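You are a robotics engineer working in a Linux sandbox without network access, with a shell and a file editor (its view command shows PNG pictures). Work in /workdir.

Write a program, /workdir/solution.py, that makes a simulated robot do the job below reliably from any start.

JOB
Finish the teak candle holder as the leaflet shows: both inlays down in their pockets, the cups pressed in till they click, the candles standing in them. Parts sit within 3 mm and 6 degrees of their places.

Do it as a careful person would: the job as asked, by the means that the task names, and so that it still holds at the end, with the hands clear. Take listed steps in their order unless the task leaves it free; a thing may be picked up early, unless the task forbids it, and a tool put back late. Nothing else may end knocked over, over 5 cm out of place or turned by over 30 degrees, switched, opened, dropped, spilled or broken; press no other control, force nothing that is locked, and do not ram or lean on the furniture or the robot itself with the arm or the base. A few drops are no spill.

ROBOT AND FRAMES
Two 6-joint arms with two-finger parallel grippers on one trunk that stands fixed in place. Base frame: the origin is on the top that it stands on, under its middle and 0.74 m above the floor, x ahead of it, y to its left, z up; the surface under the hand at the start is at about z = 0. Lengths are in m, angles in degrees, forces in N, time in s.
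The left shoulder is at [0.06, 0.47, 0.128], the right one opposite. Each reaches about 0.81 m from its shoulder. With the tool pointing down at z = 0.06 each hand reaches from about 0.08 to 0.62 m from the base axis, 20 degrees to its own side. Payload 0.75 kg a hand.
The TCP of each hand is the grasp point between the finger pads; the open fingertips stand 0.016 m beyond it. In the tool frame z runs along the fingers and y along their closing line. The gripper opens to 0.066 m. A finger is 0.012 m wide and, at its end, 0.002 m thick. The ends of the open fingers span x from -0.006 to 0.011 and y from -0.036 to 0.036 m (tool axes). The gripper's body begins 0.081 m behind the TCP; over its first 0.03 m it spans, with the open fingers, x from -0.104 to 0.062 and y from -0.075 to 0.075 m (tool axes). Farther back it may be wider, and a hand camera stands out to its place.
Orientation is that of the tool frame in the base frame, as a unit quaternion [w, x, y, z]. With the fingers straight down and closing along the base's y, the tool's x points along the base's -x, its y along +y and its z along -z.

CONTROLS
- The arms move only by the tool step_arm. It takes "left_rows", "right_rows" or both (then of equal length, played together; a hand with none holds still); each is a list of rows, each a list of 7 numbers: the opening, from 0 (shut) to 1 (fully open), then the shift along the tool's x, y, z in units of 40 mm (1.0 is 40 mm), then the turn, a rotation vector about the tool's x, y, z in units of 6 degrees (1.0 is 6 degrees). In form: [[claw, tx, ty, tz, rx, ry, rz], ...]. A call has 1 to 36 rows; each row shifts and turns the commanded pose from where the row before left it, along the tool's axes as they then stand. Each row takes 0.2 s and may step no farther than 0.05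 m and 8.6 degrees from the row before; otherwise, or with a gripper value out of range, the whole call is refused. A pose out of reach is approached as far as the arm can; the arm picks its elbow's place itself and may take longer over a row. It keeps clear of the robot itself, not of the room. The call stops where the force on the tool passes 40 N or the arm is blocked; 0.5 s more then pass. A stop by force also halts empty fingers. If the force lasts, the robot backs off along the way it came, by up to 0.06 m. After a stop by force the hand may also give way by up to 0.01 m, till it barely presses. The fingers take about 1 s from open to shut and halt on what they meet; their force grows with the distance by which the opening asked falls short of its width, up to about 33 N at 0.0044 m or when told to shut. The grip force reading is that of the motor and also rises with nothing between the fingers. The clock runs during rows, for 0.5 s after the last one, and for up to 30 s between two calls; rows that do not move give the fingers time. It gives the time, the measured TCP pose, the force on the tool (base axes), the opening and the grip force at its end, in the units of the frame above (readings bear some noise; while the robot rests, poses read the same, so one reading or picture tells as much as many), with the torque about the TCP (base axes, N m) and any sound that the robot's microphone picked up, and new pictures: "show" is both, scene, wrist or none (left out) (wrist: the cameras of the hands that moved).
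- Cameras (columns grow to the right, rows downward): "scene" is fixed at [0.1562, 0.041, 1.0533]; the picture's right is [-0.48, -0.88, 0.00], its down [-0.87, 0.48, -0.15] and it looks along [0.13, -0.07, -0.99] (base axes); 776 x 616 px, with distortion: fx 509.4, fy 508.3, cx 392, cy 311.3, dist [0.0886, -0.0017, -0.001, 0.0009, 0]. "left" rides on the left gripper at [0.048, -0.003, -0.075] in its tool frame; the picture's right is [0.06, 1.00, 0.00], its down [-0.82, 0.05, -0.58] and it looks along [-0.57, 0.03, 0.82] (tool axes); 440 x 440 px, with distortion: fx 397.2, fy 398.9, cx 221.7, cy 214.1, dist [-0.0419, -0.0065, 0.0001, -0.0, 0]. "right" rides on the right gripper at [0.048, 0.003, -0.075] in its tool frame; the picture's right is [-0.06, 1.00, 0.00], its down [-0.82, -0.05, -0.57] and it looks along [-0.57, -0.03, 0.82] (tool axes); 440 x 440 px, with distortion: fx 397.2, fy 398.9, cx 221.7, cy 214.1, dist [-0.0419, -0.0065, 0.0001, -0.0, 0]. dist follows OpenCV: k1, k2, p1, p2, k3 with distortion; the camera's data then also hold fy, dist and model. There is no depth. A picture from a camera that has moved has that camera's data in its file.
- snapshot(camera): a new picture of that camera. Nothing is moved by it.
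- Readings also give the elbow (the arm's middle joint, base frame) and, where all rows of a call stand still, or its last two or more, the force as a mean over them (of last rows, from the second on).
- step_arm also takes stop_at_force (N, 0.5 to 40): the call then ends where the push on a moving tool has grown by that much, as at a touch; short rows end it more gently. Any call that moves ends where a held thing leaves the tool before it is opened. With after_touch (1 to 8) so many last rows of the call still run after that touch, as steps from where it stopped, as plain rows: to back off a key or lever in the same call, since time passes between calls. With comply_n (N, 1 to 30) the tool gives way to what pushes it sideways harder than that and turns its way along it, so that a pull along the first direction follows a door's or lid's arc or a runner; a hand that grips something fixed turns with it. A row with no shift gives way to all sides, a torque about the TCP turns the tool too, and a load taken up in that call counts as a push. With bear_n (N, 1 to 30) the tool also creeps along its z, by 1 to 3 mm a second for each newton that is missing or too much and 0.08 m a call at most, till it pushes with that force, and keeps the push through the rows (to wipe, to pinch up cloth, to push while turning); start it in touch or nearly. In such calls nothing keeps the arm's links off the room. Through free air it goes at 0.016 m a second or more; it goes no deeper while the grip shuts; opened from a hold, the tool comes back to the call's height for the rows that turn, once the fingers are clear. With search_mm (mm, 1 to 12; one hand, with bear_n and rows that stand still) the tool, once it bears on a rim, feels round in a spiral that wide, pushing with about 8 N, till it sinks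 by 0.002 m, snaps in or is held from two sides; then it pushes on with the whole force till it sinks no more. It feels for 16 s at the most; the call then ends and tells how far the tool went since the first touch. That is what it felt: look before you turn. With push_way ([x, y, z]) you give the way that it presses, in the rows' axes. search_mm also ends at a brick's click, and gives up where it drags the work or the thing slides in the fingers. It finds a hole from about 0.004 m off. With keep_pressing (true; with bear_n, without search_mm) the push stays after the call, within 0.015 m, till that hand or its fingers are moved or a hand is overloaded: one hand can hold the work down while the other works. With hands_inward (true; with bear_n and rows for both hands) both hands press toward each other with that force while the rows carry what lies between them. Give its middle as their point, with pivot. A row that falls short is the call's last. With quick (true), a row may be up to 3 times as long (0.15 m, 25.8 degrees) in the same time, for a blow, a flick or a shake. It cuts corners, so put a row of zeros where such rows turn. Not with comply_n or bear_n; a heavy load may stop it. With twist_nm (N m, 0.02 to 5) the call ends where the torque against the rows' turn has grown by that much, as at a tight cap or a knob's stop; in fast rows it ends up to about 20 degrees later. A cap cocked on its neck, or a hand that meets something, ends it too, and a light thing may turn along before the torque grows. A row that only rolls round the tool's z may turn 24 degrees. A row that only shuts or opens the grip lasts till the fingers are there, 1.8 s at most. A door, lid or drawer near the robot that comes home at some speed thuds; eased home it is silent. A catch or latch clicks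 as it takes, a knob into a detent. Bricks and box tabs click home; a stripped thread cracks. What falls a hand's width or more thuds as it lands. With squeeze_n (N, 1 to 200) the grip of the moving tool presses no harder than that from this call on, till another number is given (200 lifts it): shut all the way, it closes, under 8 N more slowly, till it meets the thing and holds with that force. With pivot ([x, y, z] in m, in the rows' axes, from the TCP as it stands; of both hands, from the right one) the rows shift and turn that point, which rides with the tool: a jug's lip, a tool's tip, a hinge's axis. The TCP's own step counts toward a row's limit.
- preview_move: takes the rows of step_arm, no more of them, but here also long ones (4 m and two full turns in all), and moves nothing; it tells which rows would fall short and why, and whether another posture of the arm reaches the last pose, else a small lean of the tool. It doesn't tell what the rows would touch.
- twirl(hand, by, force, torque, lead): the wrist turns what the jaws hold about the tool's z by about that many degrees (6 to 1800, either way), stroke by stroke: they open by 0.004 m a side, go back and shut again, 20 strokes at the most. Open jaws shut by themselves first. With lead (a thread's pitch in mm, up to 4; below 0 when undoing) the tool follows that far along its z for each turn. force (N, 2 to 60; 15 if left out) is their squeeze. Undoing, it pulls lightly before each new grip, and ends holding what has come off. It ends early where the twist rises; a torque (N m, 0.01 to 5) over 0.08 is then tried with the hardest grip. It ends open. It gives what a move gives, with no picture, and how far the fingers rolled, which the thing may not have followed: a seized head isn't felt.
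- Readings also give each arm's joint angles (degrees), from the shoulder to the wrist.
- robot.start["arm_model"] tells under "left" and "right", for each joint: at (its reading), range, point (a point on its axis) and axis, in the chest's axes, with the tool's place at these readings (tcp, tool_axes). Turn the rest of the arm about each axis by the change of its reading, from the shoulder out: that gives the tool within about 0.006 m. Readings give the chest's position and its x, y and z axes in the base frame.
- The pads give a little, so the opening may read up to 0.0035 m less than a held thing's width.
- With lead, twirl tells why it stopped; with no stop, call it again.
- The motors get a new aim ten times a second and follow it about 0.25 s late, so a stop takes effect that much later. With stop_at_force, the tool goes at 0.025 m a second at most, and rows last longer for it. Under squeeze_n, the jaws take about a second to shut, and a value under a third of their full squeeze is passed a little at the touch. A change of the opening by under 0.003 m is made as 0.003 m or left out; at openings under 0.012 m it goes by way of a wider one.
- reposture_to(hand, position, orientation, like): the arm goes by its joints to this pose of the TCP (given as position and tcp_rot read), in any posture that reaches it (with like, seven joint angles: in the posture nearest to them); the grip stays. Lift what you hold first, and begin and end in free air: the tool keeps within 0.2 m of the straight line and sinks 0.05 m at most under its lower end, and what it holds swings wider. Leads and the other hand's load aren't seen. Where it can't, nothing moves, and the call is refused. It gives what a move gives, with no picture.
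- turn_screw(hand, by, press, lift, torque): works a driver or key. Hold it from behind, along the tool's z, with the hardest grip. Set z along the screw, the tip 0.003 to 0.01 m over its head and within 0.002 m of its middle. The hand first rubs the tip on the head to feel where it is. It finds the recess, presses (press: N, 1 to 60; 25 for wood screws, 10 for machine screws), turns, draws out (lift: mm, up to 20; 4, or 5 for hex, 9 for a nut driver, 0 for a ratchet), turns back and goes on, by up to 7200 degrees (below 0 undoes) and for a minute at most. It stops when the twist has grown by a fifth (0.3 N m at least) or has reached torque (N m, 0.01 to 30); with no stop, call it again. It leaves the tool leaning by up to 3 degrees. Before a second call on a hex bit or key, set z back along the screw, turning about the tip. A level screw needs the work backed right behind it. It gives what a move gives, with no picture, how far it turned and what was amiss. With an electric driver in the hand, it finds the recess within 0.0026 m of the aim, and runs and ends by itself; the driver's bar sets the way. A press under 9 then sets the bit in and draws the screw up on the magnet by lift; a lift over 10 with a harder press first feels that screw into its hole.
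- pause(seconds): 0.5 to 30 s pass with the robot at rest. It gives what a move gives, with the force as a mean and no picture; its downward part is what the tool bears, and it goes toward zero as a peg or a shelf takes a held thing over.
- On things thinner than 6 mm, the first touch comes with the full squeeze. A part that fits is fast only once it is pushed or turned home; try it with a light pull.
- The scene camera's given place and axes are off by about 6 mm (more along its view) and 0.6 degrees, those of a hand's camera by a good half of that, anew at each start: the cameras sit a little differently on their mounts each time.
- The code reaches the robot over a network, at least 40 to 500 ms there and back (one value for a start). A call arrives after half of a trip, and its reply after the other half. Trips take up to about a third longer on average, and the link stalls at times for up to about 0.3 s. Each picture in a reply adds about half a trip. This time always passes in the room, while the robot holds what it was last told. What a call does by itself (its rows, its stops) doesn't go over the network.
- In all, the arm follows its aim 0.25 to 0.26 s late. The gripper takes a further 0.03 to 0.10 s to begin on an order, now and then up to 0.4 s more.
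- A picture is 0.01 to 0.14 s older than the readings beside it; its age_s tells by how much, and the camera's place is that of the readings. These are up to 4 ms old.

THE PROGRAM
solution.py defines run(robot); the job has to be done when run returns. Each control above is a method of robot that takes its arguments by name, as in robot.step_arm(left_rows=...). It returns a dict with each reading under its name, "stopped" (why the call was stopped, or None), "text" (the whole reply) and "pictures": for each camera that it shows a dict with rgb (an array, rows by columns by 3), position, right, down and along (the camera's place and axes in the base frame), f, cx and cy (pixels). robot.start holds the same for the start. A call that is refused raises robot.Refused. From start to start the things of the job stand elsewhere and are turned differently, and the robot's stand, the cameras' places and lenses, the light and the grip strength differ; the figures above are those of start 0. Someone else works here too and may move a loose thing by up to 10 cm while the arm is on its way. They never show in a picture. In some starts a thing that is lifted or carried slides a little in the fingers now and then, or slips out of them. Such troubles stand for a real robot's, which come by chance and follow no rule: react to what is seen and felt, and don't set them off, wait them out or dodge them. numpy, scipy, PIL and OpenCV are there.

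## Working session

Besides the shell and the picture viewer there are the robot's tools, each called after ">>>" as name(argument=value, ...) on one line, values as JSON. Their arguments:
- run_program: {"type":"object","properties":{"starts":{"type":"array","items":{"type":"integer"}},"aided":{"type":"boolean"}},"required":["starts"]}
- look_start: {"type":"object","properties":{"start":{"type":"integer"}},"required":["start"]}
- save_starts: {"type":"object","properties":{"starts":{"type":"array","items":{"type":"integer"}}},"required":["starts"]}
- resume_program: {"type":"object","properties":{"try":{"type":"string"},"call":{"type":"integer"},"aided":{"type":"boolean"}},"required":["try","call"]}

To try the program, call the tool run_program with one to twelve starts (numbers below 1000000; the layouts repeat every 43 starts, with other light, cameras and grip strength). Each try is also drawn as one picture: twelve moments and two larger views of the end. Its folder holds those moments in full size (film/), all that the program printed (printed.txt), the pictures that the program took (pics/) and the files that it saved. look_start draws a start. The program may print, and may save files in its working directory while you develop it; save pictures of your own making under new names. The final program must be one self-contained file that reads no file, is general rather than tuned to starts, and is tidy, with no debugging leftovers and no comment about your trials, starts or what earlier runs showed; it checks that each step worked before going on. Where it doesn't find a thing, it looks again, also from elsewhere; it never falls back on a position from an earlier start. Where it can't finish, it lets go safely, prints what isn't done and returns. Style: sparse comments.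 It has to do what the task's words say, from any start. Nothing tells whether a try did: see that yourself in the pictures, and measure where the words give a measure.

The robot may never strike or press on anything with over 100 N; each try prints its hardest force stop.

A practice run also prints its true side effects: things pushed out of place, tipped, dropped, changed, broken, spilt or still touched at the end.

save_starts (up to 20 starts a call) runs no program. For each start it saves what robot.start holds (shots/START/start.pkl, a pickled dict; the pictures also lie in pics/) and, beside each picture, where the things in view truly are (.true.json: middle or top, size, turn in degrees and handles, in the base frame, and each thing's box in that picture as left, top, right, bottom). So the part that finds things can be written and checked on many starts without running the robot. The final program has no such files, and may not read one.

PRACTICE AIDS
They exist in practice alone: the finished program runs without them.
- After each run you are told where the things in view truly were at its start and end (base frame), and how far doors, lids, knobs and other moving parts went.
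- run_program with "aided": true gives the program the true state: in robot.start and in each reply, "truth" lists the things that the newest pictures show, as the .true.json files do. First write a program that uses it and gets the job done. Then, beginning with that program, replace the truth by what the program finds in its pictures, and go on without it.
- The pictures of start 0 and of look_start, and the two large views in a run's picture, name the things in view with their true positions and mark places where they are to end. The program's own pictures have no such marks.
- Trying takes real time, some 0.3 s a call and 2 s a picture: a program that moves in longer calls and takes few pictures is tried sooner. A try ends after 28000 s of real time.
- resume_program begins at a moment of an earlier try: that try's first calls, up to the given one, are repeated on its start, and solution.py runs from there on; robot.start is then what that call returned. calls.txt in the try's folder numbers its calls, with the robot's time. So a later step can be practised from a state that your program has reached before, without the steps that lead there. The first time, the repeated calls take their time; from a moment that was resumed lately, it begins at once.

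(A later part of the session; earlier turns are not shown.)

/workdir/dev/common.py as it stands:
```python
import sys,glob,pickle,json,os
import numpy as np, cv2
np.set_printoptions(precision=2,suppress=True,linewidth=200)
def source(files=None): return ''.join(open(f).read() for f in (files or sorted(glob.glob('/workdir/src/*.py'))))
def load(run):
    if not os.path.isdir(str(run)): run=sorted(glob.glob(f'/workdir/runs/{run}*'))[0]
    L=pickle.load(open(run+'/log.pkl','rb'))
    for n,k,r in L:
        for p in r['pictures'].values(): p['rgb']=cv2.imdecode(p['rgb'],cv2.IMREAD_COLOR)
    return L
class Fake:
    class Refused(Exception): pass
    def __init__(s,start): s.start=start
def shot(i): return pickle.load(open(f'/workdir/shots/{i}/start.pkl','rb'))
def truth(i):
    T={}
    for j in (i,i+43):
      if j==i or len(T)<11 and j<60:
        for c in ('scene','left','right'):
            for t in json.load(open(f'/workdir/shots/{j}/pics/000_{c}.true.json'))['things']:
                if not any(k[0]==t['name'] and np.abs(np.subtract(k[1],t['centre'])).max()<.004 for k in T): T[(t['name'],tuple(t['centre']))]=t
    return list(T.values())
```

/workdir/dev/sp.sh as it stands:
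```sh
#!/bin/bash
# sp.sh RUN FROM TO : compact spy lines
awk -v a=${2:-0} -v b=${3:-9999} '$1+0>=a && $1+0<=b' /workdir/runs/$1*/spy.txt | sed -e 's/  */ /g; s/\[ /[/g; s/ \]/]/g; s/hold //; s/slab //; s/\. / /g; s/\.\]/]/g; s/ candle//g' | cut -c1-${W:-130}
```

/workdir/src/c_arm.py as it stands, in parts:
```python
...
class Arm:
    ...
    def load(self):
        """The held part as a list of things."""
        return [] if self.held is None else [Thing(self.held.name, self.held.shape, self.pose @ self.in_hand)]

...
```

>>> run_program(starts=[44,47,50,52,63,48,49,53], aided=true)

```text
start 44: the program ran to its end; ended at 571 s after 209 calls; force stops 0; side effects: none; picture: runs/020_start44/film.png
truly, at the start (base frame, m): teak slab middle [0.366, -0.031, 0.054], turned -131.0 degrees; butterfly inlay middle [0.479, 0.159, 0.021], turned -127.0 degrees; butterfly inlay middle [0.192, 0.273, 0.02], turned 70.0 degrees; short candle middle [0.37, -0.268, 0.064], turned -90.0 degrees; middling candle middle [0.371, -0.333, 0.079], turned -90.0 degrees; tall candle middle [0.37, -0.203, 0.094], turned -90.0 degrees; brass candle cup middle [0.246, 0.167, 0.028], turned -73.0 degrees; brass candle cup middle [0.33, 0.209, 0.028], turned 45.0 degrees; brass candle cup middle [0.391, 0.402, 0.028], turned 122.0 degrees; candle work board middle [0.369, 0.002, 0.017], turned -90.0 degrees; candle holder leaflet middle [0.659, -0.012, 0.133], turned -88.0 degrees
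truly, at the end (base frame, m): teak slab middle [0.366, -0.03, 0.054], turned -131.0 degrees; butterfly inlay middle [0.334, -0.066, 0.099], turned 49.0 degrees; butterfly inlay middle [0.398, 0.005, 0.099], turned 49.0 degrees; short candle middle [0.428, 0.041, 0.142], turned 174.0 degrees; middling candle middle [0.366, -0.03, 0.157], turned 101.0 degrees; tall candle middle [0.303, -0.102, 0.172], turned -70.0 degrees; brass candle cup middle [0.429, 0.041, 0.1], turned -109.0 degrees; brass candle cup middle [0.303, -0.102, 0.1], turned 26.0 degrees; brass candle cup middle [0.366, -0.03, 0.1], turned 76.0 degrees
wall 796 cpu 110 pics 125

start 47: the program ran to its end; ended at 468 s after 178 calls; force stops 0; side effects: none; picture: runs/020_start47/film.png
truly, at the start (base frame, m): teak slab middle [0.413, -0.016, 0.054], turned 122.0 degrees; butterfly inlay middle [0.334, 0.293, 0.021], turned 52.0 degrees; butterfly inlay middle [0.217, 0.306, 0.021], turned 110.0 degrees; short candle middle [0.347, -0.274, 0.064], turned -92.0 degrees; middling candle middle [0.345, -0.339, 0.079], turned -92.0 degrees; tall candle middle [0.349, -0.209, 0.094], turned -92.0 degrees; brass candle cup middle [0.231, 0.133, 0.028], turned 123.0 degrees; brass candle cup middle [0.468, 0.241, 0.028], turned -149.0 degrees; brass candle cup middle [0.364, 0.382, 0.028], turned 64.0 degrees; candle work board middle [0.356, -0.004, 0.017], turned -92.0 degrees; candle holder leaflet middle [0.662, -0.015, 0.133], turned -90.0 degrees
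truly, at the end (base frame, m): teak slab middle [0.413, -0.016, 0.054], turned 122.0 degrees; butterfly inlay middle [0.439, -0.056, 0.099], turned 122.0 degrees; butterfly inlay middle [0.388, 0.024, 0.099], turned 123.0 degrees; short candle middle [0.362, 0.065, 0.142], turned -154.0 degrees; middling candle middle [0.413, -0.016, 0.157], turned -131.0 degrees; tall candle middle [0.464, -0.096, 0.172], turned -133.0 degrees; brass candle cup middle [0.363, 0.064, 0.1], turned 124.0 degrees; brass candle cup middle [0.413, -0.016, 0.1], turned 177.0 degrees; brass candle cup middle [0.464, -0.096, 0.1], turned 77.0 degrees
wall 673 cpu 83 pics 113

start 50: the program ran to its end; ended at 606 s after 211 calls; force stops 0; side effects: none; picture: runs/020_start50/film.png
truly, at the start (base frame, m): teak slab middle [0.397, -0.022, 0.054], turned 35.0 degrees; butterfly inlay middle [0.239, 0.151, 0.021], turned 64.0 degrees; butterfly inlay middle [0.17, 0.3, 0.012], turned -168.0 degrees; short candle middle [0.345, -0.295, 0.064], turned -93.0 degrees; middling candle middle [0.342, -0.36, 0.079], turned -93.0 degrees; tall candle middle [0.348, -0.23, 0.094], turned -93.0 degrees; brass candle cup middle [0.447, 0.22, 0.028], turned 126.0 degrees; brass candle cup middle [0.414, 0.28, 0.028], turned -12.0 degrees; brass candle cup middle [0.404, 0.348, 0.028], turned 130.0 degrees; candle work board middle [0.357, -0.025, 0.017], turned -93.0 degrees; candle holder leaflet middle [0.662, -0.015, 0.133], turned -90.0 degrees
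truly, at the end (base frame, m): teak slab middle [0.397, -0.022, 0.054], turned 35.0 degrees; butterfly inlay middle [0.436, 0.006, 0.099], turned 36.0 degrees; butterfly inlay middle [0.359, -0.049, 0.099], turned -144.0 degrees; short candle middle [0.475, 0.033, 0.142], turned 113.0 degrees; middling candle middle [0.398, -0.022, 0.157], turned 114.0 degrees; tall candle middle [0.32, -0.077, 0.172], turned -75.0 degrees; brass candle cup middle [0.397, -0.022, 0.1], turned 106.0 degrees; brass candle cup middle [0.32, -0.077, 0.1], turned -35.0 degrees; brass candle cup middle [0.475, 0.033, 0.1], turned 85.0 degrees
wall 789 cpu 93 pics 125

start 52: the program ran to its end; ended at 689 s after 240 calls; force stops 0; side effects: none; picture: runs/020_start52/film.png
truly, at the start (base frame, m): teak slab middle [0.46, -0.062, 0.054], turned 111.0 degrees; butterfly inlay middle [0.465, 0.263, 0.021], turned 151.0 degrees; butterfly inlay middle [0.206, 0.234, 0.021], turned 162.0 degrees; short candle middle [0.373, -0.337, 0.064], turned -89.0 degrees; middling candle middle [0.374, -0.402, 0.079], turned -89.0 degrees; tall candle middle [0.372, -0.272, 0.094], turned -89.0 degrees; brass candle cup middle [0.226, -0.177, 0.028], turned -178.0 degrees; brass candle cup middle [0.447, 0.15, 0.028], turned 7.0 degrees; brass candle cup middle [0.212, 0.158, 0.028], turned -91.0 degrees; candle work board middle [0.369, -0.067, 0.017], turned -89.0 degrees; candle holder leaflet middle [0.668, -0.029, 0.133], turned -90.0 degrees
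truly, at the end (base frame, m): teak slab middle [0.461, -0.062, 0.054], turned 111.0 degrees; butterfly inlay middle [0.477, -0.107, 0.099], turned 110.0 degrees; butterfly inlay middle [0.444, -0.018, 0.099], turned 110.0 degrees; short candle middle [0.426, 0.026, 0.142], turned -166.0 degrees; middling candle middle [0.46, -0.062, 0.157], turned -150.0 degrees; tall candle middle [0.494, -0.15, 0.173], turned -60.0 degrees; brass candle cup middle [0.494, -0.151, 0.101], turned -167.0 degrees; brass candle cup middle [0.461, -0.062, 0.1], turned 5.0 degrees; brass candle cup middle [0.427, 0.027, 0.1], turned -73.0 degrees
the tall candle does not sit right
the tall candle is not where it was
wall 954 cpu 108 pics 151

start 63: the program ran to its end; ended at 635 s after 218 calls; force stops 0; side effects: none; picture: runs/020_start63/film.png
truly, at the start (base frame, m): teak slab middle [0.45, 0.023, 0.054], turned 80.0 degrees; butterfly inlay middle [0.193, 0.162, 0.019], turned 93.0 degrees; butterfly inlay middle [0.206, 0.287, 0.021], turned 18.0 degrees; short candle middle [0.372, -0.335, 0.064], turned -90.0 degrees; middling candle middle [0.372, -0.4, 0.079], turned -90.0 degrees; tall candle middle [0.372, -0.27, 0.094], turned -90.0 degrees; brass candle cup middle [0.343, 0.106, 0.028], turned -166.0 degrees; brass candle cup middle [0.382, 0.377, 0.017], turned 14.0 degrees; brass candle cup middle [0.43, 0.226, 0.028], turned 115.0 degrees; candle work board middle [0.372, -0.065, 0.017], turned -90.0 degrees; candle holder leaflet middle [0.658, -0.03, 0.133], turned -90.0 degrees
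truly, at the end (base frame, m): teak slab middle [0.451, 0.024, 0.054], turned 80.0 degrees; butterfly inlay middle [0.443, -0.023, 0.099], turned 81.0 degrees; butterfly inlay middle [0.459, 0.07, 0.099], turned -99.0 degrees; short candle middle [0.467, 0.117, 0.142], turned 172.0 degrees; middling candle middle [0.451, 0.024, 0.157], turned -47.0 degrees; tall candle middle [0.435, -0.07, 0.172], turned 94.0 degrees; brass candle cup middle [0.467, 0.117, 0.1], turned 141.0 degrees; brass candle cup middle [0.435, -0.07, 0.1], turned -179.0 degrees; brass candle cup middle [0.451, 0.024, 0.1], turned 75.0 degrees
wall 865 cpu 110 pics 137

start 48: the program ran to its end; ended at 609 s after 209 calls; force stops 0; side effects: none; picture: runs/020_start48/film.png
truly, at the start (base frame, m): teak slab middle [0.303, -0.072, 0.054], turned -9.0 degrees; butterfly inlay middle [0.207, 0.205, 0.021], turned -170.0 degrees; butterfly inlay middle [0.281, 0.299, 0.021], turned -45.0 degrees; short candle middle [0.376, -0.294, 0.064], turned -88.0 degrees; middling candle middle [0.378, -0.359, 0.079], turned -88.0 degrees; tall candle middle [0.374, -0.229, 0.094], turned -88.0 degrees; brass candle cup middle [0.434, 0.263, 0.028], turned 105.0 degrees; brass candle cup middle [0.354, 0.275, 0.028], turned 49.0 degrees; brass candle cup middle [0.339, 0.115, 0.028], turned 10.0 degrees; candle work board middle [0.368, -0.024, 0.017], turned -88.0 degrees; candle holder leaflet middle [0.665, 0.003, 0.133], turned -90.0 degrees
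truly, at the end (base frame, m): teak slab middle [0.303, -0.072, 0.054], turned -9.0 degrees; butterfly inlay middle [0.256, -0.064, 0.099], turned 171.0 degrees; butterfly inlay middle [0.35, -0.079, 0.099], turned 170.0 degrees; short candle middle [0.209, -0.057, 0.142], turned -48.0 degrees; middling candle middle [0.303, -0.072, 0.157], turned -63.0 degrees; tall candle middle [0.396, -0.087, 0.172], turned 123.0 degrees; brass candle cup middle [0.303, -0.072, 0.1], turned 111.0 degrees; brass candle cup middle [0.397, -0.087, 0.1], turned 83.0 degrees; brass candle cup middle [0.209, -0.057, 0.1], turned 32.0 degrees
the inlay is not where it was
wall 825 cpu 103 pics 125

start 49: the program ran to its end; ended at 679 s after 233 calls; force stops 0; side effects: none; picture: runs/020_start49/film.png
truly, at the start (base frame, m): teak slab middle [0.348, -0.079, 0.054], turned 23.0 degrees; butterfly inlay middle [0.276, 0.214, 0.021], turned -6.0 degrees; butterfly inlay middle [0.299, 0.312, 0.021], turned -35.0 degrees; short candle middle [0.353, -0.276, 0.064], turned -89.0 degrees; middling candle middle [0.354, -0.341, 0.079], turned -89.0 degrees; tall candle middle [0.352, -0.211, 0.094], turned -89.0 degrees; brass candle cup middle [0.238, 0.094, 0.028], turned 24.0 degrees; brass candle cup middle [0.441, 0.222, 0.028], turned 160.0 degrees; brass candle cup middle [0.428, 0.307, 0.028], turned 2.0 degrees; candle work board middle [0.348, -0.006, 0.017], turned -89.0 degrees; candle holder leaflet middle [0.662, 0.039, 0.133], turned -88.0 degrees
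truly, at the end (base frame, m): teak slab middle [0.348, -0.079, 0.054], turned 23.0 degrees; butterfly inlay middle [0.304, -0.098, 0.099], turned -157.0 degrees; butterfly inlay middle [0.392, -0.059, 0.099], turned -157.0 degrees; short candle middle [0.436, -0.041, 0.142], turned -142.0 degrees; middling candle middle [0.349, -0.078, 0.157], turned -62.0 degrees; tall candle middle [0.261, -0.116, 0.172], turned -57.0 degrees; brass candle cup middle [0.348, -0.079, 0.1], turned 1.0 degrees; brass candle cup middle [0.261, -0.116, 0.1], turned 117.0 degrees; brass candle cup middle [0.435, -0.041, 0.1], turned 70.0 degrees
wall 906 cpu 113 pics 140

start 53: the program ran to its end; ended at 612 s after 236 calls; force stops 0; side effects: none; picture: runs/020_start53/film.png
truly, at the start (base frame, m): teak slab middle [0.467, -0.054, 0.054], turned -88.0 degrees; butterfly inlay middle [0.271, 0.12, 0.021], turned -98.0 degrees; butterfly inlay middle [0.321, 0.272, 0.021], turned -5.0 degrees; short candle middle [0.375, -0.288, 0.064], turned -90.0 degrees; middling candle middle [0.374, -0.353, 0.079], turned -90.0 degrees; tall candle middle [0.375, -0.223, 0.094], turned -90.0 degrees; brass candle cup middle [0.44, 0.15, 0.028], turned 61.0 degrees; brass candle cup middle [0.445, 0.288, 0.028], turned 65.0 degrees; brass candle cup middle [0.351, 0.37, 0.028], turned 38.0 degrees; candle work board middle [0.376, -0.018, 0.017], turned -90.0 degrees; candle holder leaflet middle [0.667, 0.006, 0.133], turned -89.0 degrees
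truly, at the end (base frame, m): teak slab middle [0.466, -0.054, 0.054], turned -88.0 degrees; butterfly inlay middle [0.468, -0.101, 0.099], turned -89.0 degrees; butterfly inlay middle [0.464, -0.007, 0.099], turned 92.0 degrees; short candle middle [0.463, 0.041, 0.142], turned 98.0 degrees; middling candle middle [0.466, -0.054, 0.157], turned -132.0 degrees; tall candle middle [0.469, -0.149, 0.172], turned 141.0 degrees; brass candle cup middle [0.466, -0.054, 0.1], turned 78.0 degrees; brass candle cup middle [0.463, 0.041, 0.1], turned 37.0 degrees; brass candle cup middle [0.469, -0.149, 0.1], turned 6.0 degrees
the inlay is not where it was
the tall candle is not where it was
the short candle cannot be placed as it is held
wall 879 cpu 122 pics 142
```

```bash
cd /workdir; cp solution.py dev/sol_020.py; dev/sp.sh 020_start52 100 240
```

```text
103 FITTED cup t 292.0
103 plan cup [450.3 149.3 29.5] lean 2 left tilt 35 final 0 cost 1.9
105 inspect cup [451.4 149.7 29] lean 1
105 plan cup [451.4 149.7 29] lean 1 left tilt 35 final 0 cost 2.0
106 inspect cup [452 152.8 29.4] lean 1
112 picked open 26.2 F 32.8 off [0.2 -0.1 0.4 0.3 0.2 -0.2]
113 see 0.77 0.90/32 h 32.8 tip [17.5 0.2 19.9] 34.8
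114 see 0.83 0.72/137 h 22.5 tip [17.5 0.1 19.8] 34.8
115 peck [-0.5 -0.1 14.8 0.1 0.1 0.1] Fz 0.6
117 low [-0.9 -0.3 1.9 0.1 0.4 0.5] Fz 5.0
120 press [-2.2 -2.3 -0.7 -0.4 2.1 -0.4] True [-3.8 4.1 14.7] Fz 14.7
124 FITTED cup t 342.1
126 inspect tall [378.4 -269.8 94.5] lean 1
127 inspect middling [380.1 -401.3 78.3] lean 0
128 inspect short [379.8 -335.4 61.3] lean 1
128 plan short [379.8 -335.4 61.3] lean 1 right tilt -7 final None cost 8.4
129 inspect short [380.9 -341 60.1] lean 0
129 plan short [380.9 -341 60.1] lean 0 right tilt -7 final None cost 8.4
130 inspect short [378 -337.4 60.9] lean 0
135 picked open 20.2 F 33.0 off [-1.2 0.2 1.6 -0.3 0.4 -0.1]
137 see 0.85 0.82/247 h 49.0 tip [-8.4 -0.5 63.2] -8.0
138 see 0.80 0.84/220 h 39.3 tip [-8.4 -0.4 63.2] -8.0
139 peck [0 1 25.4 -0.2 -0.1 -0.3] Fz 3.5
143 low [0.4 -0.2 1.1 -2.8 -1 0.3] Fz 5.1
144 TEXT ['heard: pop']
147 plan short [499.8 -150.9 142] lean 0 right tilt -45 final 0 cost 2.5
149 inspect short [499.6 -151.9 141.4] lean 0
149 plan short [499.6 -151.9 141.4] lean 0 right tilt -45 final 0 cost 2.5
150 inspect short [500 -150.4 144.3] lean 0
155 picked open 19.8 F 32.8 off [-1.3 0.1 -0.2 0.2 0.6 0.2]
156 see 0.78 0.81/248 h 57.7 tip [-48.1 0.1 43.5] -45.4
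157 see 0.79 0.80/244 h 37.6 tip [-48 0.1 43.4] -45.3
158 peck [0.2 0.6 26.2 0.5 -0.1 -0.1] Fz 2.9
161 low [0 1 0.6 1.2 0.2 -0.8] Fz 3.1
165 seated short True
165 FITTED short t 464.0
165 plan middling [380.1 -401.3 78.3] lean 0 right tilt -45 final 0 cost 2.8
166 inspect middling [382.4 -402.3 77.2] lean 1
166 plan middling [382.4 -402.3 77.2] lean 1 right tilt -45 final 0 cost 3.0
167 inspect middling [379.4 -400.7 78.3] lean 0
172 picked open 20.2 F 33.5 off [0.3 -0.1 1.5 1 0.5 0.3]
173 see 0.84 0.77/266 h 52.5 tip [-56.5 1.3 48.5] -45.8
174 see 0.84 0.77/249 h 38.6 tip [-56.7 1.2 48.7] -45.7
175 peck [-0.2 0.2 27.3 0.1 -0.1 -0.2] Fz 3.6
180 low [-1 1 4.1 1.2 -2.2 -1.4] Fz 9.8
184 seated middling True
184 FITTED middling t 511.6
184 plan tall [378.4 -269.8 94.5] lean 1 right tilt -52 final 0 cost 2.5
185 inspect tall [377.4 -270.3 95] lean 1
185 plan tall [377.4 -270.3 95] lean 1 right tilt -52 final 0 cost 2.5
186 inspect tall [378.5 -272.4 97.2] lean 0
192 picked open 20.2 F 32.9 off [-0.6 0.2 1.5 0 0.1 0.3]
193 see 0.83 0.82/177 h 51.2 tip [-102.2 0.3 71.7] -52.6
194 see 0.83 0.78/168 h 39.7 tip [-102.3 0.3 71.7] -52.6
195 peck [1.9 -1.4 31 -0.1 -0.7 -0.5] Fz 11.3
196 see 0.70 0.79/149 h 35.6 tip [-104.6 -0.4 70.6] -53.4
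197 peck [0.6 0.6 29.9 0.2 -0.7 -0] Fz 10.3
198 see 0.78 0.80/143 h 38.7 tip [-106.9 -1.1 69] -54.6
199 peck [-0.6 -0.5 29.5 -0.1 -0.5 -0.2] Fz 9.8
200 see 0.76 0.79/154 h 39.3 tip [-109.8 -1.6 67.8] -55.6
201 peck [-0.9 -0.5 28.5 0.1 -0.2 0.1] Fz 7.2
208 low [-3 -4.6 9.9 -3.5 3.3 -0.5] Fz 10.5
210 TEXT ['heard: thud']
212 seated tall False
213 seated tall False
214 seated tall False
214 TROUBLE confirm the tall does not sit right
215 inspect tall [498.1 -162.6 179] lean 3
215 plan tall [498.1 -162.6 179] lean 3 right tilt -52 final 0 cost 2.7
217 inspect tall [489.6 -159 181.1] lean 2
217 plan tall [489.6 -159 181.1] lean 2 right tilt -52 final 0 cost 2.7
219 track failed
219 lose tall [489.6 -159 181.1]
219 TROUBLE inspect the tall is not where it was
221 inspect tall [340.7 -187.4 15.1] lean 90
221 plan tall [340.7 -187.4 15.1] lean 90 right tilt -67 final 0 cost 3.3
222 inspect tall [332.8 -183.9 15.9] lean 90
222 plan tall [332.8 -183.9 15.9] lean 90 right tilt -75 final 0 cost 3.0
223 inspect tall [334.4 -183.9 17.6] lean 90
229 picked open 20.2 F 33.5 off [0.8 0.1 1.2 0.4 -0.1 -0]
230 see 0.78 0.86/176 h 50.8 tip [-104.8 0.1 21] -75.2
231 see 0.79 0.84/168 h 38.8 tip [-104.5 0.2 20.7] -75.4
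232 peck [0.5 0.8 26.4 -0 0.3 -0.1] Fz 3.3
235 low [1 0.1 14.3 -1 0.5 0.1] Fz 8.3
239 seated tall True
239 FITTED tall t 684.3
```

```bash
cd /workdir; dev/sp.sh 020_start53 125 240
```

```text
128 picked open 25.7 F 25.8 off [0.3 -0 0.7 -0 -0 -0.2]
129 see 0.90 0.85/126 h 37.6 tip [7.6 0.1 23.3] 15.1
130 see 0.87 0.86/145 h 23.4 tip [7.6 0.1 23.3] 15.1
131 peck [-0.5 -0.7 17.2 -0 -0.3 0.3] Fz 1.3
132 see 0.89 0.85/136 h 36.0 tip [7.6 0.1 23.3] 15.1
133 peck [0.7 -1.4 15.7 0.2 -0.1 0.2] Fz 0.6
134 see 0.88 0.86/131 h 36.9 tip [7.6 0.1 23.3] 15.1
135 peck [-1.5 -0.5 16.3 0.3 -0.3 0.3] Fz 2.4
136 see 0.90 0.85/125 h 37.1 tip [7.6 0.1 23.3] 15.1
137 peck [-0.2 0.3 15.4 0.1 -0.3 0] Fz 1.7
141 low [-0.1 -0.3 1.5 0.7 -0.1 0.1] Fz 2.8
143 press [0.9 0.5 -1.7 1.6 -1.4 0.5] True [3.8 2.1 17.2] Fz 17.2
147 FITTED cup t 385.2
148 inspect short [373.5 -289 59.5] lean 1
149 inspect middling [374.3 -353.8 76.6] lean 1
150 track failed
150 lose tall [392.3 -206.8 93.3]
150 TROUBLE inspect the tall is not where it was
150 plan short [373.5 -289 59.5] lean 1 right tilt -45 final 0 cost 2.5
151 inspect short [381 -286.9 60] lean 0
151 plan short [381 -286.9 60] lean 0 right tilt -45 final 0 cost 2.5
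152 inspect short [379.7 -289 60.9] lean 0
159 picked open 20.3 F 26.2 off [-1.1 3.6 -2.2 -0.7 -30.3 0.9]
159 TROUBLE insert the short cannot be placed as it is held
161 see 0.79 0.88/115 h 67.2 tip [-51.5 1.9 39] -47.0
162 see 0.81 0.85/95 h 38.1 tip [-51.5 1.8 38.9] -47.0
163 peck [-0.4 0.2 25.8 0.1 0.1 0.2] Fz 3.3
166 low [-0.4 -0.9 0.4 0.2 0.1 1.3] Fz 2.0
170 plan short [473.6 -149.2 142] lean 0 right tilt -45 final 0 cost 2.7
171 inspect short [473.3 -148.1 140.8] lean 0
171 plan short [473.3 -148.1 140.8] lean 0 right tilt -45 final 0 cost 2.7
172 inspect short [473.5 -148.6 141.4] lean 0
180 picked open 20.3 F 26.2 off [0.4 0 -0 -0.5 0.3 -0.6]
182 see 0.79 0.81/254 h 52.8 tip [-50 -0.7 44] -45.4
183 see 0.80 0.80/245 h 38.8 tip [-49.8 -0.7 43.7] -45.3
184 peck [-0.1 0.4 23.6 -0.2 -0.1 -0] Fz 3.0
187 low [-0.2 0.6 0.6 -0.2 -0.1 -0] Fz 2.7
191 seated short True
191 FITTED short t 500.1
192 inspect tall [473 -249.9 17.1] lean 89
192 plan middling [374.3 -353.8 76.6] lean 1 right tilt -52 final 0 cost 2.5
193 inspect middling [380.5 -355.2 75.6] lean 0
193 plan middling [380.5 -355.2 75.6] lean 0 right tilt -52 final 0 cost 2.5
194 inspect middling [376.4 -352.1 78.1] lean 1
201 picked open 20.3 F 25.9 off [-0.7 0.1 0 0.5 0.1 -0.1]
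202 see 0.81 0.87/286 h 54.0 tip [-77.4 0.3 54.3] -52.5
203 see 0.81 0.84/274 h 42.6 tip [-77.3 0.3 54.3] -52.4
204 peck [-0.5 0.1 25.6 -0.1 0.3 -0.5] Fz 4.0
208 low [-1.2 1.1 0 -0 0.7 -0.3] Fz 5.9
212 seated middling True
212 FITTED middling t 548.4
212 plan tall [473 -249.9 17.1] lean 89 right tilt -75 final 0 cost 3.0
213 inspect tall [471.3 -247.1 17] lean 91
213 plan tall [471.3 -247.1 17] lean 91 right tilt -75 final 0 cost 3.0
214 inspect tall [473.3 -247.9 17.3] lean 90
220 picked open 20.3 F 26.3 off [0.8 0.1 1.1 -0.6 -0.1 -1]
222 see 0.90 0.84/271 h 51.9 tip [-106 -2 21.9] -75.0
223 see 0.89 0.83/274 h 38.3 tip [-105.8 -1.9 21.8] -75.0
224 peck [0.7 -0.4 28.9 -0.3 -0.2 0] Fz 2.8
225 see 0.89 0.86/277 h 46.4 tip [-105.9 -1.8 21.8] -75.0
226 peck [0.5 0.3 27 -0.1 -0.1 0.2] Fz 2.7
231 low [1.6 -0.5 5.6 -0.4 -0 0.4] Fz 6.3
235 seated tall True
235 FITTED tall t 606.8
```

View /workdir/runs/020_start52/film.png

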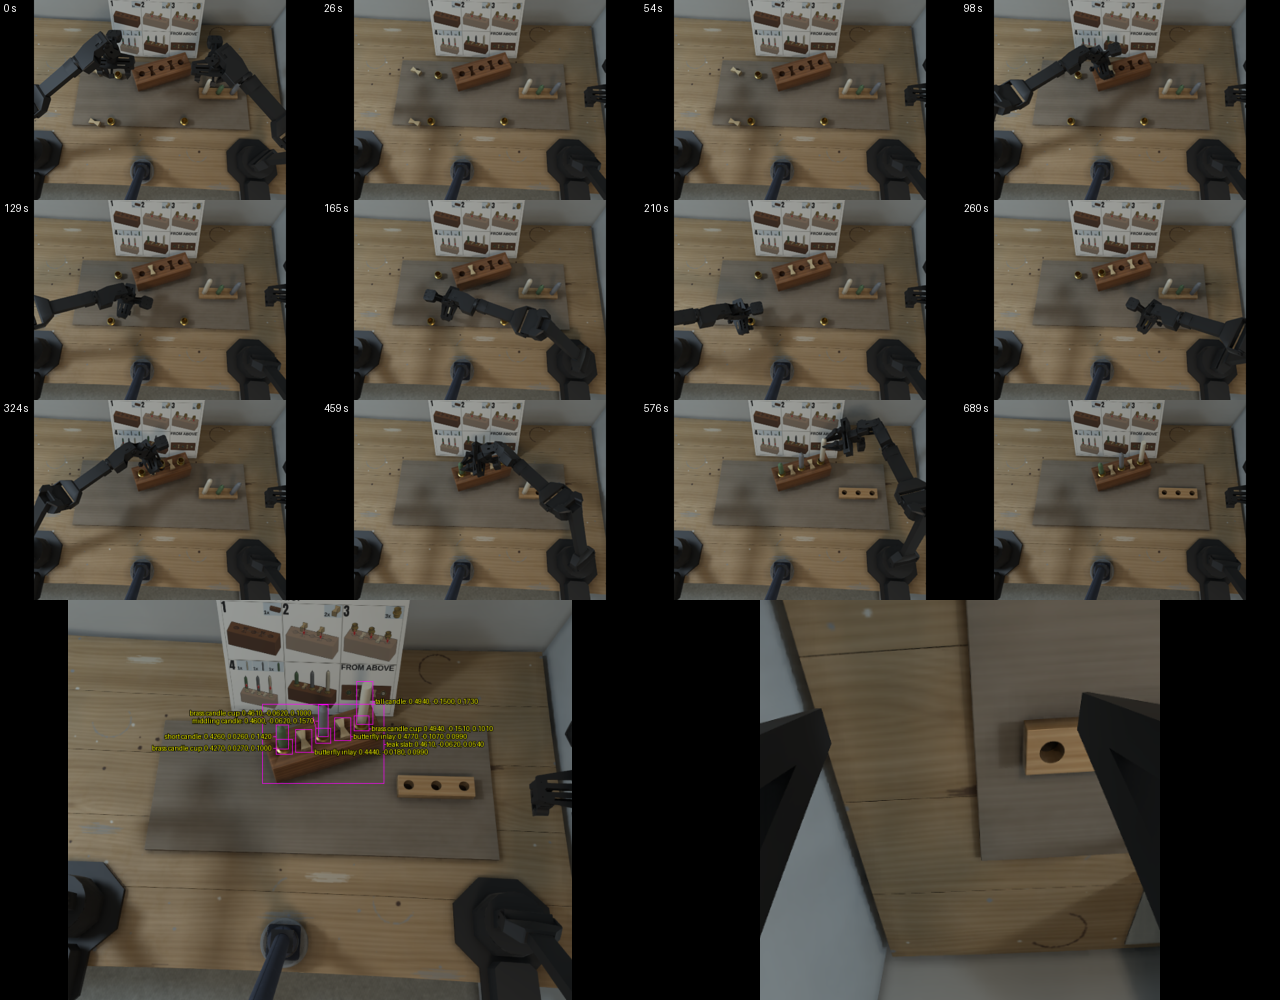

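```bash
cd /workdir; cat dev/t_q.py dev/t_push.py dev/notes.py; cat > dev/t_truth.py <<'E'
import sys,pickle,glob,numpy as np
run,a,b=sys.argv[1],int(sys.argv[2]),int(sys.argv[3]); pat=sys.argv[4:] 
log=pickle.load(open(glob.glob(f'/workdir/runs/{run}*')[0]+'/log.pkl','rb'))
for i in range(a,min(b+1,len(log))):
    n,kw,r=log[i]
    side='left' if 'left_rows' in kw else 'right'
    tr=r.get('truth') or []
    if i==a and tr: print(tr[0])
    s=[]
    for t in tr:
        if any(p in t['name'] for p in pat):
            s.append(t['name'].split()[0][:4]+str((np.array(t.get('middle') or t.get('top'))*1e3).round(1).tolist()))
    print(i,side[0],len(kw.get(side+'_rows',[])),'t%.1f'%r['t'],(np.array(r[side+'_position'])*1e3).round(1),r[side+'_ft_force'],'op%.1f'%(r[side+'_opening']*1e3),r.get('heard') or '',' '.join(s))
E
python3 dev/t_truth.py 020_start52 137 150 short cup
```

```text
import sys; sys.path.insert(0,'dev')
from t_push import *
o=replay(glob.glob('runs/'+sys.argv[1]+'*')[0]); np.set_printoptions(precision=1)
for i in range(int(sys.argv[2]),int(sys.argv[3])+1):
    e=o[i]; print(i,'p',e['p'][:3,3]*1e3,'q',e['q']/DEG,'c-q',(e['c']-e['q'])/DEG,'F',e['W'][:3])
import sys; sys.path.insert(0,'dev')
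from common import *
exec(source())
def replay(d):
    L=pickle.load(open(d+'/log.pkl','rb')); st=dict(L[0][2]); st['pictures']={k:{**p,'rgb':cv2.imdecode(p['rgb'],1)} for k,p in st['pictures'].items()}
    arms={s:Arm(Fake(st),s) for s in ('left','right')}; out=[None]
    for n,k,r in L[1:]:
        e=None
        for s,a in arms.items():
            a.reply=r
            if n=='step_arm' and s+'_rows' in k:
                for row in k[s+'_rows']: a.command=a.command@to_frame(np.r_[np.array(row[1:4])*.04,np.array(row[4:])*6*DEG])
                if r['stopped']: a.command=a.read_pose()
                q=a.q; W=np.r_[a.reading('ft_force'),a.reading('moment')]
                e=dict(side=s,q=q,c=a.solve(a.command),W=W,tau=-W@a.jacobian(q),p=a.pose,J=a.jacobian(q))
        out.append(e)
    return out
if __name__=='__main__':
    o=replay(glob.glob('runs/'+sys.argv[1]+'*')[0]); np.set_printoptions(precision=1)
    for i in range(int(sys.argv[2]),int(sys.argv[3])+1):
        e=o[i]; print(i,'q',e['q']/DEG,'c-q',(e['c']-e['q'])/DEG,'tau',e['tau'],'F',e['W'][:3])
"""usage: notes.py rundir [call numbers or a-b] [tag=..] [k=1] -> pics/z.png"""
import sys; sys.path.insert(0,'/workdir/dev')
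from common import *
exec(source()); exec(open('/workdir/dev/viz.py').read())
run=sys.argv[1]; opts=dict(a.split('=') for a in sys.argv[2:] if '=' in a)
want=set()
for a in sys.argv[2:]:
    if '=' not in a:
        lo,_,hi=a.partition('-'); want|=set(range(int(lo),int(hi or lo)+1))
if not os.path.isdir(run): run='/workdir/runs/'+run
L=pickle.load(open(run+'/log.pkl','rb')); N=pickle.load(open(run+'/note.pkl','rb')); k=float(opts.get('k',1)); ims=[]
last={}
for n in N:
    if (not want or n[0] in want) and opts.get('tag','') in n[1]: last[n[0]]=n
for c in sorted(want):
    if c not in last and c<len(L):
        for side,p in L[c][2]['pictures'].items():
            if side!='scene': last[c]=(c,'',side,np.eye(4),np.eye(4),0,[])
for call,tag,side,pose,mount,opening,things in [last[c] for c in sorted(last)]:
    p=dict(L[call][2]['pictures'][side]); p['rgb']=cv2.imdecode(p['rgb'],cv2.IMREAD_COLOR)
    v=View(p,pose@mount); im=canvas(v,k) if k!=1 else canvas(v)
    T=[Thing(n,{'slab':SLAB,'rack':RACK,**SHAPES}[n],q) for n,q in things]
    if not opts.get('bare'):
      for t in T:
        if t.name!='rack' and carry(inv(v.pose),t.centre)[2]>.02: draw(im,v,t,[o for o in T if o is not t],k=k)
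    if 'crop' in opts:
        u0,v0,w=[int(int(x)*k) for x in opts['crop'].split(',')]; im=im[v0:v0+w,u0:u0+w]
    ims.append(label(im,f'{call} {side[0]} {tag}'))
w=int(opts.get('w',4)); ims+=[0*ims[0]]*(-len(ims)%w if len(ims)>w else 0)
cv2.imwrite('/workdir/pics/z.png',np.vstack([np.hstack(ims[i:i+w]) for i in range(0,len(ims),w)]))
{'name': 'teak slab', 'centre': [0.461, -0.062, 0.054], 'size': [0.27, 0.09, 0.09], 'yaw': 111.0, 'tilt': 0, 'foot_top_z': [0.009, 0.099]}Traceback (most recent call last):
  File "/workdir/dev/t_truth.py", line 12, in <module>
    s.append(t['name'].split()[0][:4]+str((np.array(t.get('middle') or t.get('top'))*1e3).round(1).tolist()))
                                           ~~~~~~~~~~~~~~~~~~~~~~~~~~~~~~~~~~~~~~~~~^~~~
TypeError: unsupported operand type(s) for *: 'NoneType' and 'float'
```

```bash
cd /workdir; sed -i "s/t.get('middle') or t.get('top')/t['centre']/; s/round(1).tolist()))/round().astype(int).tolist())+('\/%d'%t['tilt'] if t.get('tilt') else ''))/; /print(tr\[0\])/d" dev/t_truth.py; python3 dev/t_truth.py 020_start52 137 150 short cup; python3 dev/t_q.py 020_start52 138 147
```

```text
137 r 12 t393.9 [ 491.6 -154.6  214.7] [-14.4, -10.6, -7.7] op20.2  shor[495, -149, 191] bras[494, -151, 100] bras[460, -62, 100] bras[427, 27, 100]
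138 r 9 t397.2 [ 492.5 -155.   204.7] [13.6, 11.2, 5.0] op20.2  shor[496, -149, 181]/1 bras[494, -151, 100] bras[460, -62, 100] bras[427, 27, 100]
139 r 14 t401.4 [ 489.1 -157.6  190.7] [14.4, 10.7, 3.5] op20.2  shor[493, -152, 167]/1 bras[494, -151, 100] bras[460, -62, 100] bras[427, 27, 100]
140 r 4 t402.9 [ 488.6 -158.   180.7] [14.6, 10.9, 4.6] op20.2  shor[493, -152, 157]/1 bras[494, -151, 100] bras[460, -62, 100] bras[427, 27, 100]
141 r 5 t405.0 [ 488.6 -158.2  172.3] [13.9, 11.0, 3.5] op20.2  shor[493, -152, 149]/2 bras[494, -151, 100] bras[460, -62, 100] bras[427, 27, 100]
142 r 5 t407.1 [ 488.1 -158.6  166.6] [12.0, 11.2, 4.4] op20.2  shor[493, -152, 144]/3 bras[494, -151, 100] bras[460, -62, 100] bras[427, 27, 100]
143 r 3 t408.8 [ 487.3 -159.5  165.8] [11.5, 9.9, 5.1] op20.2  shor[492, -153, 143]/3 bras[494, -151, 100] bras[460, -62, 100] bras[427, 27, 100]
144 r 1 t410.0 [ 486.  -160.3  166.7] [12.7, 9.8, 2.1] op20.2 pop shor[491, -153, 144]/4 bras[494, -151, 101]/3 bras[460, -62, 100] bras[427, 26, 100]
145 r 1 t412.9 [ 486.3 -159.9  166. ] [-3.3, -1.3, -1.4] op65.3  shor[494, -151, 143] bras[494, -151, 101] bras[460, -62, 100] bras[427, 26, 100]
146 r 1 t413.9 [ 486.3 -159.9  166. ] [-3.2, -1.7, -1.8] op65.3  shor[494, -151, 143] bras[494, -151, 101] bras[460, -62, 100] bras[427, 26, 100]
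147 r 5 t415.7 [ 473.8 -162.9  214.7] [1.6, -0.6, -4.2] op65.3  shor[494, -151, 143] bras[494, -151, 101] bras[460, -62, 100] bras[427, 26, 100]
148 r 36 t424.4 [ 498.9 -161.2  302. ] [1.2, 1.9, -1.9] op65.3  shor[494, -151, 143] bras[494, -151, 101] bras[460, -62, 100] bras[427, 26, 100]
149 r 4 t426.0 [ 502.5 -163.5  310.1] [7.5, 2.8, 1.0] op65.3  shor[494, -151, 143] bras[494, -151, 101] bras[460, -62, 100] bras[427, 26, 100]
150 r 6 t430.4 [ 508.3 -196.4  196. ] [-0.2, 0.8, 2.3] op65.3  shor[494, -151, 143] bras[494, -151, 101] bras[460, -62, 100] bras[427, 26, 100]
138 p [ 492.5 -155.   204.7] q [  37.4   37.2   38.8   -3.7   99.7 -148.8] c-q [-0.3 -2.4  2.7 -0.  -1.6  0.6] F [13.6 11.2  5. ]
139 p [ 489.1 -157.6  190.7] q [  37.5   34.3   46.6   -3.9   94.5 -148.1] c-q [-0.4 -1.7  1.5  0.  -0.8  0.2] F [14.4 10.7  3.5]
140 p [ 488.6 -158.   180.7] q [  37.5   33.2   50.4   -3.9   91.4 -148. ] c-q [-0.3 -1.5  1.1 -0.  -0.4  0.5] F [14.6 10.9  4.6]
141 p [ 488.6 -158.2  172.3] q [  37.5   32.6   53.    -3.8   89.  -147.9] c-q [-0.3 -1.9  2.  -0.1 -1.   0.4] F [13.9 11.   3.5]
142 p [ 488.1 -158.6  166.6] q [  37.4   31.3   56.5   -3.8   85.8 -147.9] c-q [-0.3 -1.   0.9 -0.1 -0.1  0.5] F [12.  11.2  4.4]
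143 p [ 487.3 -159.5  165.8] q [  37.4   29.9   59.1   -3.8   83.3 -147.9] c-q [-0.3 -0.8  0.8  0.  -0.1  0.5] F [11.5  9.9  5.1]
144 p [ 486.  -160.3  166.7] q [  37.4   28.9   60.7   -3.8   82.  -147.7] c-q [-0.3 -1.2  0.9 -0.  -0.2  0.2] F [12.7  9.8  2.1]
145 p [ 486.3 -159.9  166. ] q [  37.4   28.8   61.    -3.6   81.6 -147.8] c-q [-0.3 -1.1  0.6 -0.2  0.2  0.2] F [-3.3 -1.3 -1.4]
146 p [ 486.3 -159.9  166. ] q [  37.4   28.8   61.    -3.6   81.6 -147.8] c-q [-0.3 -1.1  0.6 -0.2  0.2  0.2] F [-3.2 -1.7 -1.8]
147 p [ 473.8 -162.9  214.7] q [  38.    26.9   54.8   -3.7   89.9 -147.8] c-q [ 0.1 -1.7  0.6  0.1 -0.9 -0.4] F [ 1.6 -0.6 -4.2]
```

```bash
cd /workdir; python3 dev/t_truth.py 020_start52 192 213 tall cup | cut -c1-170; python3 dev/t_q.py 020_start52 193 210; grep -c pop runs/*/spy.txt | grep -v ":0"
```

```text
192 r 6 t537.7 [ 372.9 -267.5  188.7] [-0.3, -0.4, -5.0] op20.2  tall[373, -273, 138] bras[494, -151, 101] bras[460, -62, 100] bras[427, 27, 100]
193 r 35 t546.2 [ 497.8 -163.   272. ] [1.6, -0.1, 3.5] op20.2  tall[495, -151, 224]/1 bras[494, -151, 101] bras[460, -62, 100] bras[427, 27, 100]
194 r 9 t549.9 [ 496.5 -162.6  260.8] [2.3, 1.1, 3.2] op20.2  tall[494, -151, 212]/1 bras[494, -151, 101] bras[460, -62, 100] bras[427, 27, 100]
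195 r 14 t554.0 [ 496.8 -162.2  252.2] [8.3, 1.5, 11.3] op20.2  tall[495, -151, 204]/1 bras[494, -151, 101]/1 bras[460, -62, 100] bras[427, 27, 100]
196 r 3 t555.5 [ 495.9 -163.9  257.8] [-8.0, -1.4, -5.1] op20.2  tall[494, -154, 210]/2 bras[494, -151, 101] bras[460, -62, 100] bras[427, 27, 100]
197 r 14 t559.6 [ 495.7 -163.8  252.1] [7.6, 1.9, 10.3] op20.2  tall[494, -153, 204]/1 bras[494, -151, 101] bras[460, -62, 100] bras[427, 27, 100]
198 r 3 t561.0 [ 494.3 -165.4  261.2] [-11.2, -3.0, -4.5] op20.2  tall[492, -155, 213]/2 bras[494, -151, 101] bras[460, -62, 100] bras[427, 27, 100]
199 r 14 t565.0 [ 495.8 -164.1  252. ] [7.2, 0.9, 9.8] op20.2  tall[494, -153, 204]/1 bras[494, -151, 101] bras[460, -62, 100] bras[427, 27, 100]
200 r 3 t566.4 [ 493.7 -167.   262.7] [-0.5, -0.1, -5.7] op20.2  tall[492, -157, 215]/2 bras[494, -151, 101] bras[460, -62, 100] bras[427, 27, 100]
201 r 14 t570.5 [ 496.4 -164.1  252. ] [5.9, 0.4, 7.2] op20.2  tall[494, -153, 204]/1 bras[494, -151, 101] bras[461, -62, 100] bras[427, 27, 100]
202 r 4 t572.1 [ 495.6 -163.4  251.8] [6.0, 2.1, 10.3] op20.2  tall[494, -153, 204]/1 bras[494, -151, 101] bras[461, -62, 100] bras[427, 27, 100]
203 r 4 t574.0 [ 495.  -163.1  251.6] [7.1, 1.6, 11.6] op20.2  tall[494, -153, 204]/2 bras[495, -151, 101]/1 bras[461, -62, 100] bras[427, 27, 100]
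204 r 5 t576.1 [ 494.5 -162.7  251.4] [6.4, 1.2, 11.1] op20.2  tall[494, -152, 204]/2 bras[495, -151, 101]/1 bras[461, -62, 100] bras[427, 27, 100]
205 r 4 t578.0 [ 494.5 -161.2  251. ] [6.6, 1.6, 11.4] op20.2  tall[494, -151, 204]/3 bras[495, -151, 101]/1 bras[461, -62, 100] bras[427, 27, 100]
206 r 5 t580.2 [ 493.6 -160.1  250.8] [3.4, 0.7, 9.8] op20.2  tall[493, -151, 203]/3 bras[495, -151, 101]/1 bras[461, -62, 100] bras[427, 27, 100]
207 r 5 t582.3 [ 493.3 -159.   250.5] [6.2, 2.2, 11.6] op20.2  tall[493, -150, 203]/4 bras[495, -151, 101]/2 bras[461, -62, 100] bras[427, 27, 100]
208 r 5 t584.4 [ 492.7 -157.5  250.2] [6.5, 2.0, 10.5] op20.2  tall[493, -149, 203]/5 bras[495, -151, 101]/2 bras[461, -62, 100] bras[427, 27, 100]
209 r 1 t585.7 [ 492.4 -157.3  250.7] [4.0, 1.2, 6.8] op20.2  tall[493, -149, 203]/5 bras[495, -151, 101] bras[461, -62, 100] bras[427, 27, 100]
210 r 1 t587.8 [ 492.7 -157.3  250.7] [3.4, 1.2, 1.1] op65.6 thud tall[323, -177, 20]/90 bras[494, -151, 101] bras[461, -62, 100] bras[427, 27, 100]
211 r 1 t588.7 [ 492.7 -157.3  250.6] [1.7, 1.1, 1.4] op65.6  tall[323, -176, 20]/90 bras[494, -151, 101] bras[461, -62, 100] bras[427, 27, 100]
212 r 5 t590.5 [ 493.2 -203.6  271. ] [-0.7, 0.0, -4.9] op65.6  tall[323, -176, 20]/90 bras[494, -151, 101] bras[461, -62, 100] bras[427, 27, 100]
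213 r 7 t593.8 [ 496.5 -166.5  364.3] [-12.8, -6.2, -9.3] op65.6  tall[323, -176, 20]/90 bras[494, -151, 101] bras[461, -62, 100] bras[427, 27, 100]
193 p [ 497.8 -163.   272. ] q [ 18.   26.2  59.6  52.   85.1 102.1] c-q [ 0.2 -0.4  1.7 -0.1 -0.9 -0.7] F [ 1.6 -0.1  3.5]
194 p [ 496.5 -162.6  260.8] q [ 18.2  25.6  62.5  51.8  83.4 100.6] c-q [-0.2 -0.5  1.7 -0.  -1.  -0.9] F [2.3 1.1 3.2]
195 p [ 496.8 -162.2  252.2] q [18.2 24.8 65.6 52.4 80.9 98.1] c-q [-0.1 -0.2  1.8 -0.6 -0.7 -1.1] F [ 8.3  1.5 11.3]
196 p [ 495.9 -163.9  257.8] q [18.1 24.8 64.3 51.9 82.2 99.4] c-q [-0.3 -0.6 -0.1 -0.2 -0.2 -0. ] F [-8.  -1.4 -5.1]
197 p [ 495.7 -163.8  252.1] q [17.6 24.4 67.  54.1 80.6 96.6] c-q [-0.1 -0.4  1.8 -0.6 -1.  -1.2] F [ 7.6  1.9 10.3]
198 p [ 494.3 -165.4  261.2] q [17.6 24.5 64.9 53.4 82.5 98.4] c-q [-0.4 -0.6  0.4 -0.  -0.6 -0.4] F [-11.2  -3.   -4.5]
199 p [ 495.8 -164.1  252. ] q [17.5 24.2 67.7 54.8 80.2 95.3] c-q [-0.2 -0.2  1.6 -0.4 -0.7 -1.1] F [7.2 0.9 9.8]
200 p [ 493.7 -167.   262.7] q [17.2 23.8 66.2 54.4 81.9 96.6] c-q [-0.1 -1.5 -0.3 -0.4 -0.4  0.1] F [-0.5 -0.1 -5.7]
201 p [ 496.4 -164.1  252. ] q [17.2 24.6 67.7 56.  80.6 94.3] c-q [-0.1 -0.4  2.  -0.1 -1.1 -1.3] F [5.9 0.4 7.2]
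202 p [ 495.6 -163.4  251.8] q [17.1 24.2 69.  57.2 79.8 93. ] c-q [-0.2  0.   2.  -0.9 -0.9 -1.3] F [ 6.   2.1 10.3]
203 p [ 495.  -163.1  251.6] q [16.9 23.7 70.5 58.6 79.  91.5] c-q [-0.1  0.1  1.7 -1.1 -0.7 -1. ] F [ 7.1  1.6 11.6]
204 p [ 494.5 -162.7  251.4] q [16.7 23.3 71.9 60.2 78.2 89.9] c-q [-0.1  0.1  1.7 -1.2 -0.8 -1.1] F [ 6.4  1.2 11.1]
205 p [ 494.5 -161.2  251. ] q [16.6 23.3 72.7 61.6 77.7 88.6] c-q [-0.2 -0.3  2.3 -1.  -1.  -1.3] F [ 6.6  1.6 11.4]
206 p [ 493.6 -160.1  250.8] q [16.5 23.1 74.  63.2 77.1 86.8] c-q [-0.2  0.   1.8 -1.2 -0.9 -0.9] F [3.4 0.7 9.8]
207 p [ 493.3 -159.   250.5] q [16.4 23.  74.9 64.6 76.7 85.4] c-q [-0.2 -0.2  2.1 -1.  -1.  -1.3] F [ 6.2  2.2 11.6]
208 p [ 492.7 -157.5  250.2] q [16.4 22.9 76.  66.3 76.2 83.7] c-q [-0.2 -0.1  1.9 -1.2 -0.9 -0.9] F [ 6.5  2.  10.5]
209 p [ 492.4 -157.3  250.7] q [16.4 22.9 76.  66.5 76.3 83.4] c-q [-0.3 -0.5  1.7 -0.2 -0.8 -1. ] F [4.  1.2 6.8]
210 p [ 492.7 -157.3  250.7] q [16.4 23.  75.9 66.5 76.3 83.5] c-q [-0.3 -0.6  1.8 -0.2 -0.8 -1. ] F [3.4 1.2 1.1]
runs/020_start52/spy.txt:1
```

```bash
cd /workdir; python3 dev/t_truth.py 020_start53 0 192 tall | awk '{k=$NF; if (k!=p && k ~ /tall/) print; if (k ~ /tall/) p=k}' | cut -c1-170; dev/sp.sh 020_start53 0 40; python3 dev/t_truth.py 020_start53 147 162 tall short | cut -c1-170
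```

```text
 9 survey [473.2 -52.6] -87.7 [('inl', [278.0, 123.0], 3), ('sho', [393.0, -276.0], 2), ('mid', [389.0, -348.0], 2), ('tal', [392.
 9 plan inlay [277.6 122.8 19.6] lean 3 right tilt 15 final 1 cost 0.7
 11 inspect inlay [277 121.5 19.2] lean 1
 11 plan inlay [277 121.5 19.2] lean 1 right tilt 20 final 1 cost 0.7
 12 track failed
 12 lose inlay [277 121.5 19.2]
 12 TROUBLE inspect the inlay is not where it was
 12 plan inlay [326.6 275.4 19.7] lean 1 left tilt 30 final 0 cost 1.9
 14 inspect inlay [325.6 272.5 19.6] lean 1
 14 plan inlay [325.6 272.5 19.6] lean 1 left tilt 30 final 0 cost 1.9
 15 inspect inlay [326.1 273 18.9] lean 1
 20 picked open 47.0 F 26.3 off [0.8 0.1 0.9 0.7 -0.6 0.3]
 21 see 0.75 0.79/132 h 35.9 tip [10.2 -0.4 12.8] 31.0
 22 see 0.75 0.81/177 h 21.3 tip [10.3 -0.4 12.6] 31.0
 23 peck [-0.8 -0.1 8.6 -0 0.4 -0.2] Fz 3.3
 24 low [-0.9 0.1 0.1 0.2 2.4 0] Fz 6.0
 28 seated inlay True
 28 FITTED inlay t 104.7
 29 plan inlay [262.4 43.6 18.4] lean 2 right tilt 10 final 0 cost 0.4
 31 inspect inlay [262.3 45.7 19.6] lean 0
 31 plan inlay [262.3 45.7 19.6] lean 0 right tilt 10 final 0 cost 0.4
 32 inspect inlay [262.7 44.9 19.5] lean 1
 40 picked open 47.0 F 26.3 off [0.1 0.1 -0.4 -0.7 -0.5 -0.7]
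147 r 5 t385.2 [458.3 -69.8 176.2] [0.9, 0.9, -4.2] op66.0  shor[375, -288, 64] tall[375, -223, 94]
148 r 16 t389.5 [ 485.3 -284.1  194.8] [9.2, 5.1, 1.5] op66.0  shor[375, -288, 64] tall[375, -223, 94]
149 r 5 t392.9 [ 471.6 -361.3  222.6] [8.0, 2.9, 0.7] op66.0  shor[375, -288, 64] tall[375, -223, 94]
150 r 10 t397.3 [ 439.  -308.1  252.9] [-7.5, -4.4, -5.1] op66.0  shor[375, -288, 64] tall[375, -223, 94]
151 r 10 t402.9 [ 326.2 -352.1  207.4] [7.1, 2.7, 1.7] op66.0  shor[375, -288, 64] tall[375, -223, 94]
152 r 10 t410.1 [ 364.  -243.3  114. ] [0.7, 0.3, 2.5] op66.0  shor[375, -288, 64] tall[375, -223, 94]
153 r 4 t411.6 [ 370.  -272.5   96.3] [5.2, 7.8, -2.2] op66.0  shor[375, -288, 64] tall[376, -229, 94]/4
154 r 9 t414.2 [ 369.5 -283.4   81.4] [-0.7, 0.1, 3.7] op66.0  shor[375, -288, 64] tall[380, -236, 94]/11
155 r 9 t416.9 [ 369.3 -286.2   84. ] [-0.3, 1.3, 2.6] op66.0  shor[375, -288, 64] tall[383, -236, 94]/12
156 r 9 t419.4 [ 369.2 -285.8   82.7] [1.0, 2.1, 3.9] op66.0  shor[375, -288, 64] tall[383, -236, 94]/12
157 r 1 t421.0 [ 375.1 -286.9   81.8] [4.6, 1.7, -0.2] op21.7  shor[378, -288, 65]/5 tall[377, -238, 95]/13
158 r 1 t421.7 [ 374.8 -287.    82. ] [3.4, 0.9, 1.7] op21.5  shor[378, -288, 65]/5 tall[377, -238, 95]/13
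159 r 6 t423.5 [ 376.1 -288.7  126.5] [-0.3, -0.1, -4.5] op20.3  shor[380, -289, 109]/3 tall[373, -256, 115]/23
160 r 7 t426.1 [ 376.4 -289.2  171.9] [0.0, 1.2, -4.9] op20.3  shor[380, -290, 155]/3 tall[372, -250, 116]/19
161 r 18 t430.8 [ 463.8 -154.7  219.1] [-4.3, -2.1, -1.5] op20.3  shor[460, -149, 201]/33 tall[468, -247, 20]/90
162 r 16 t436.0 [ 462.  -158.   193.8] [1.3, 0.3, 2.3] op20.3  shor[466, -149, 180]/1 tall[468, -247, 20]/90
```

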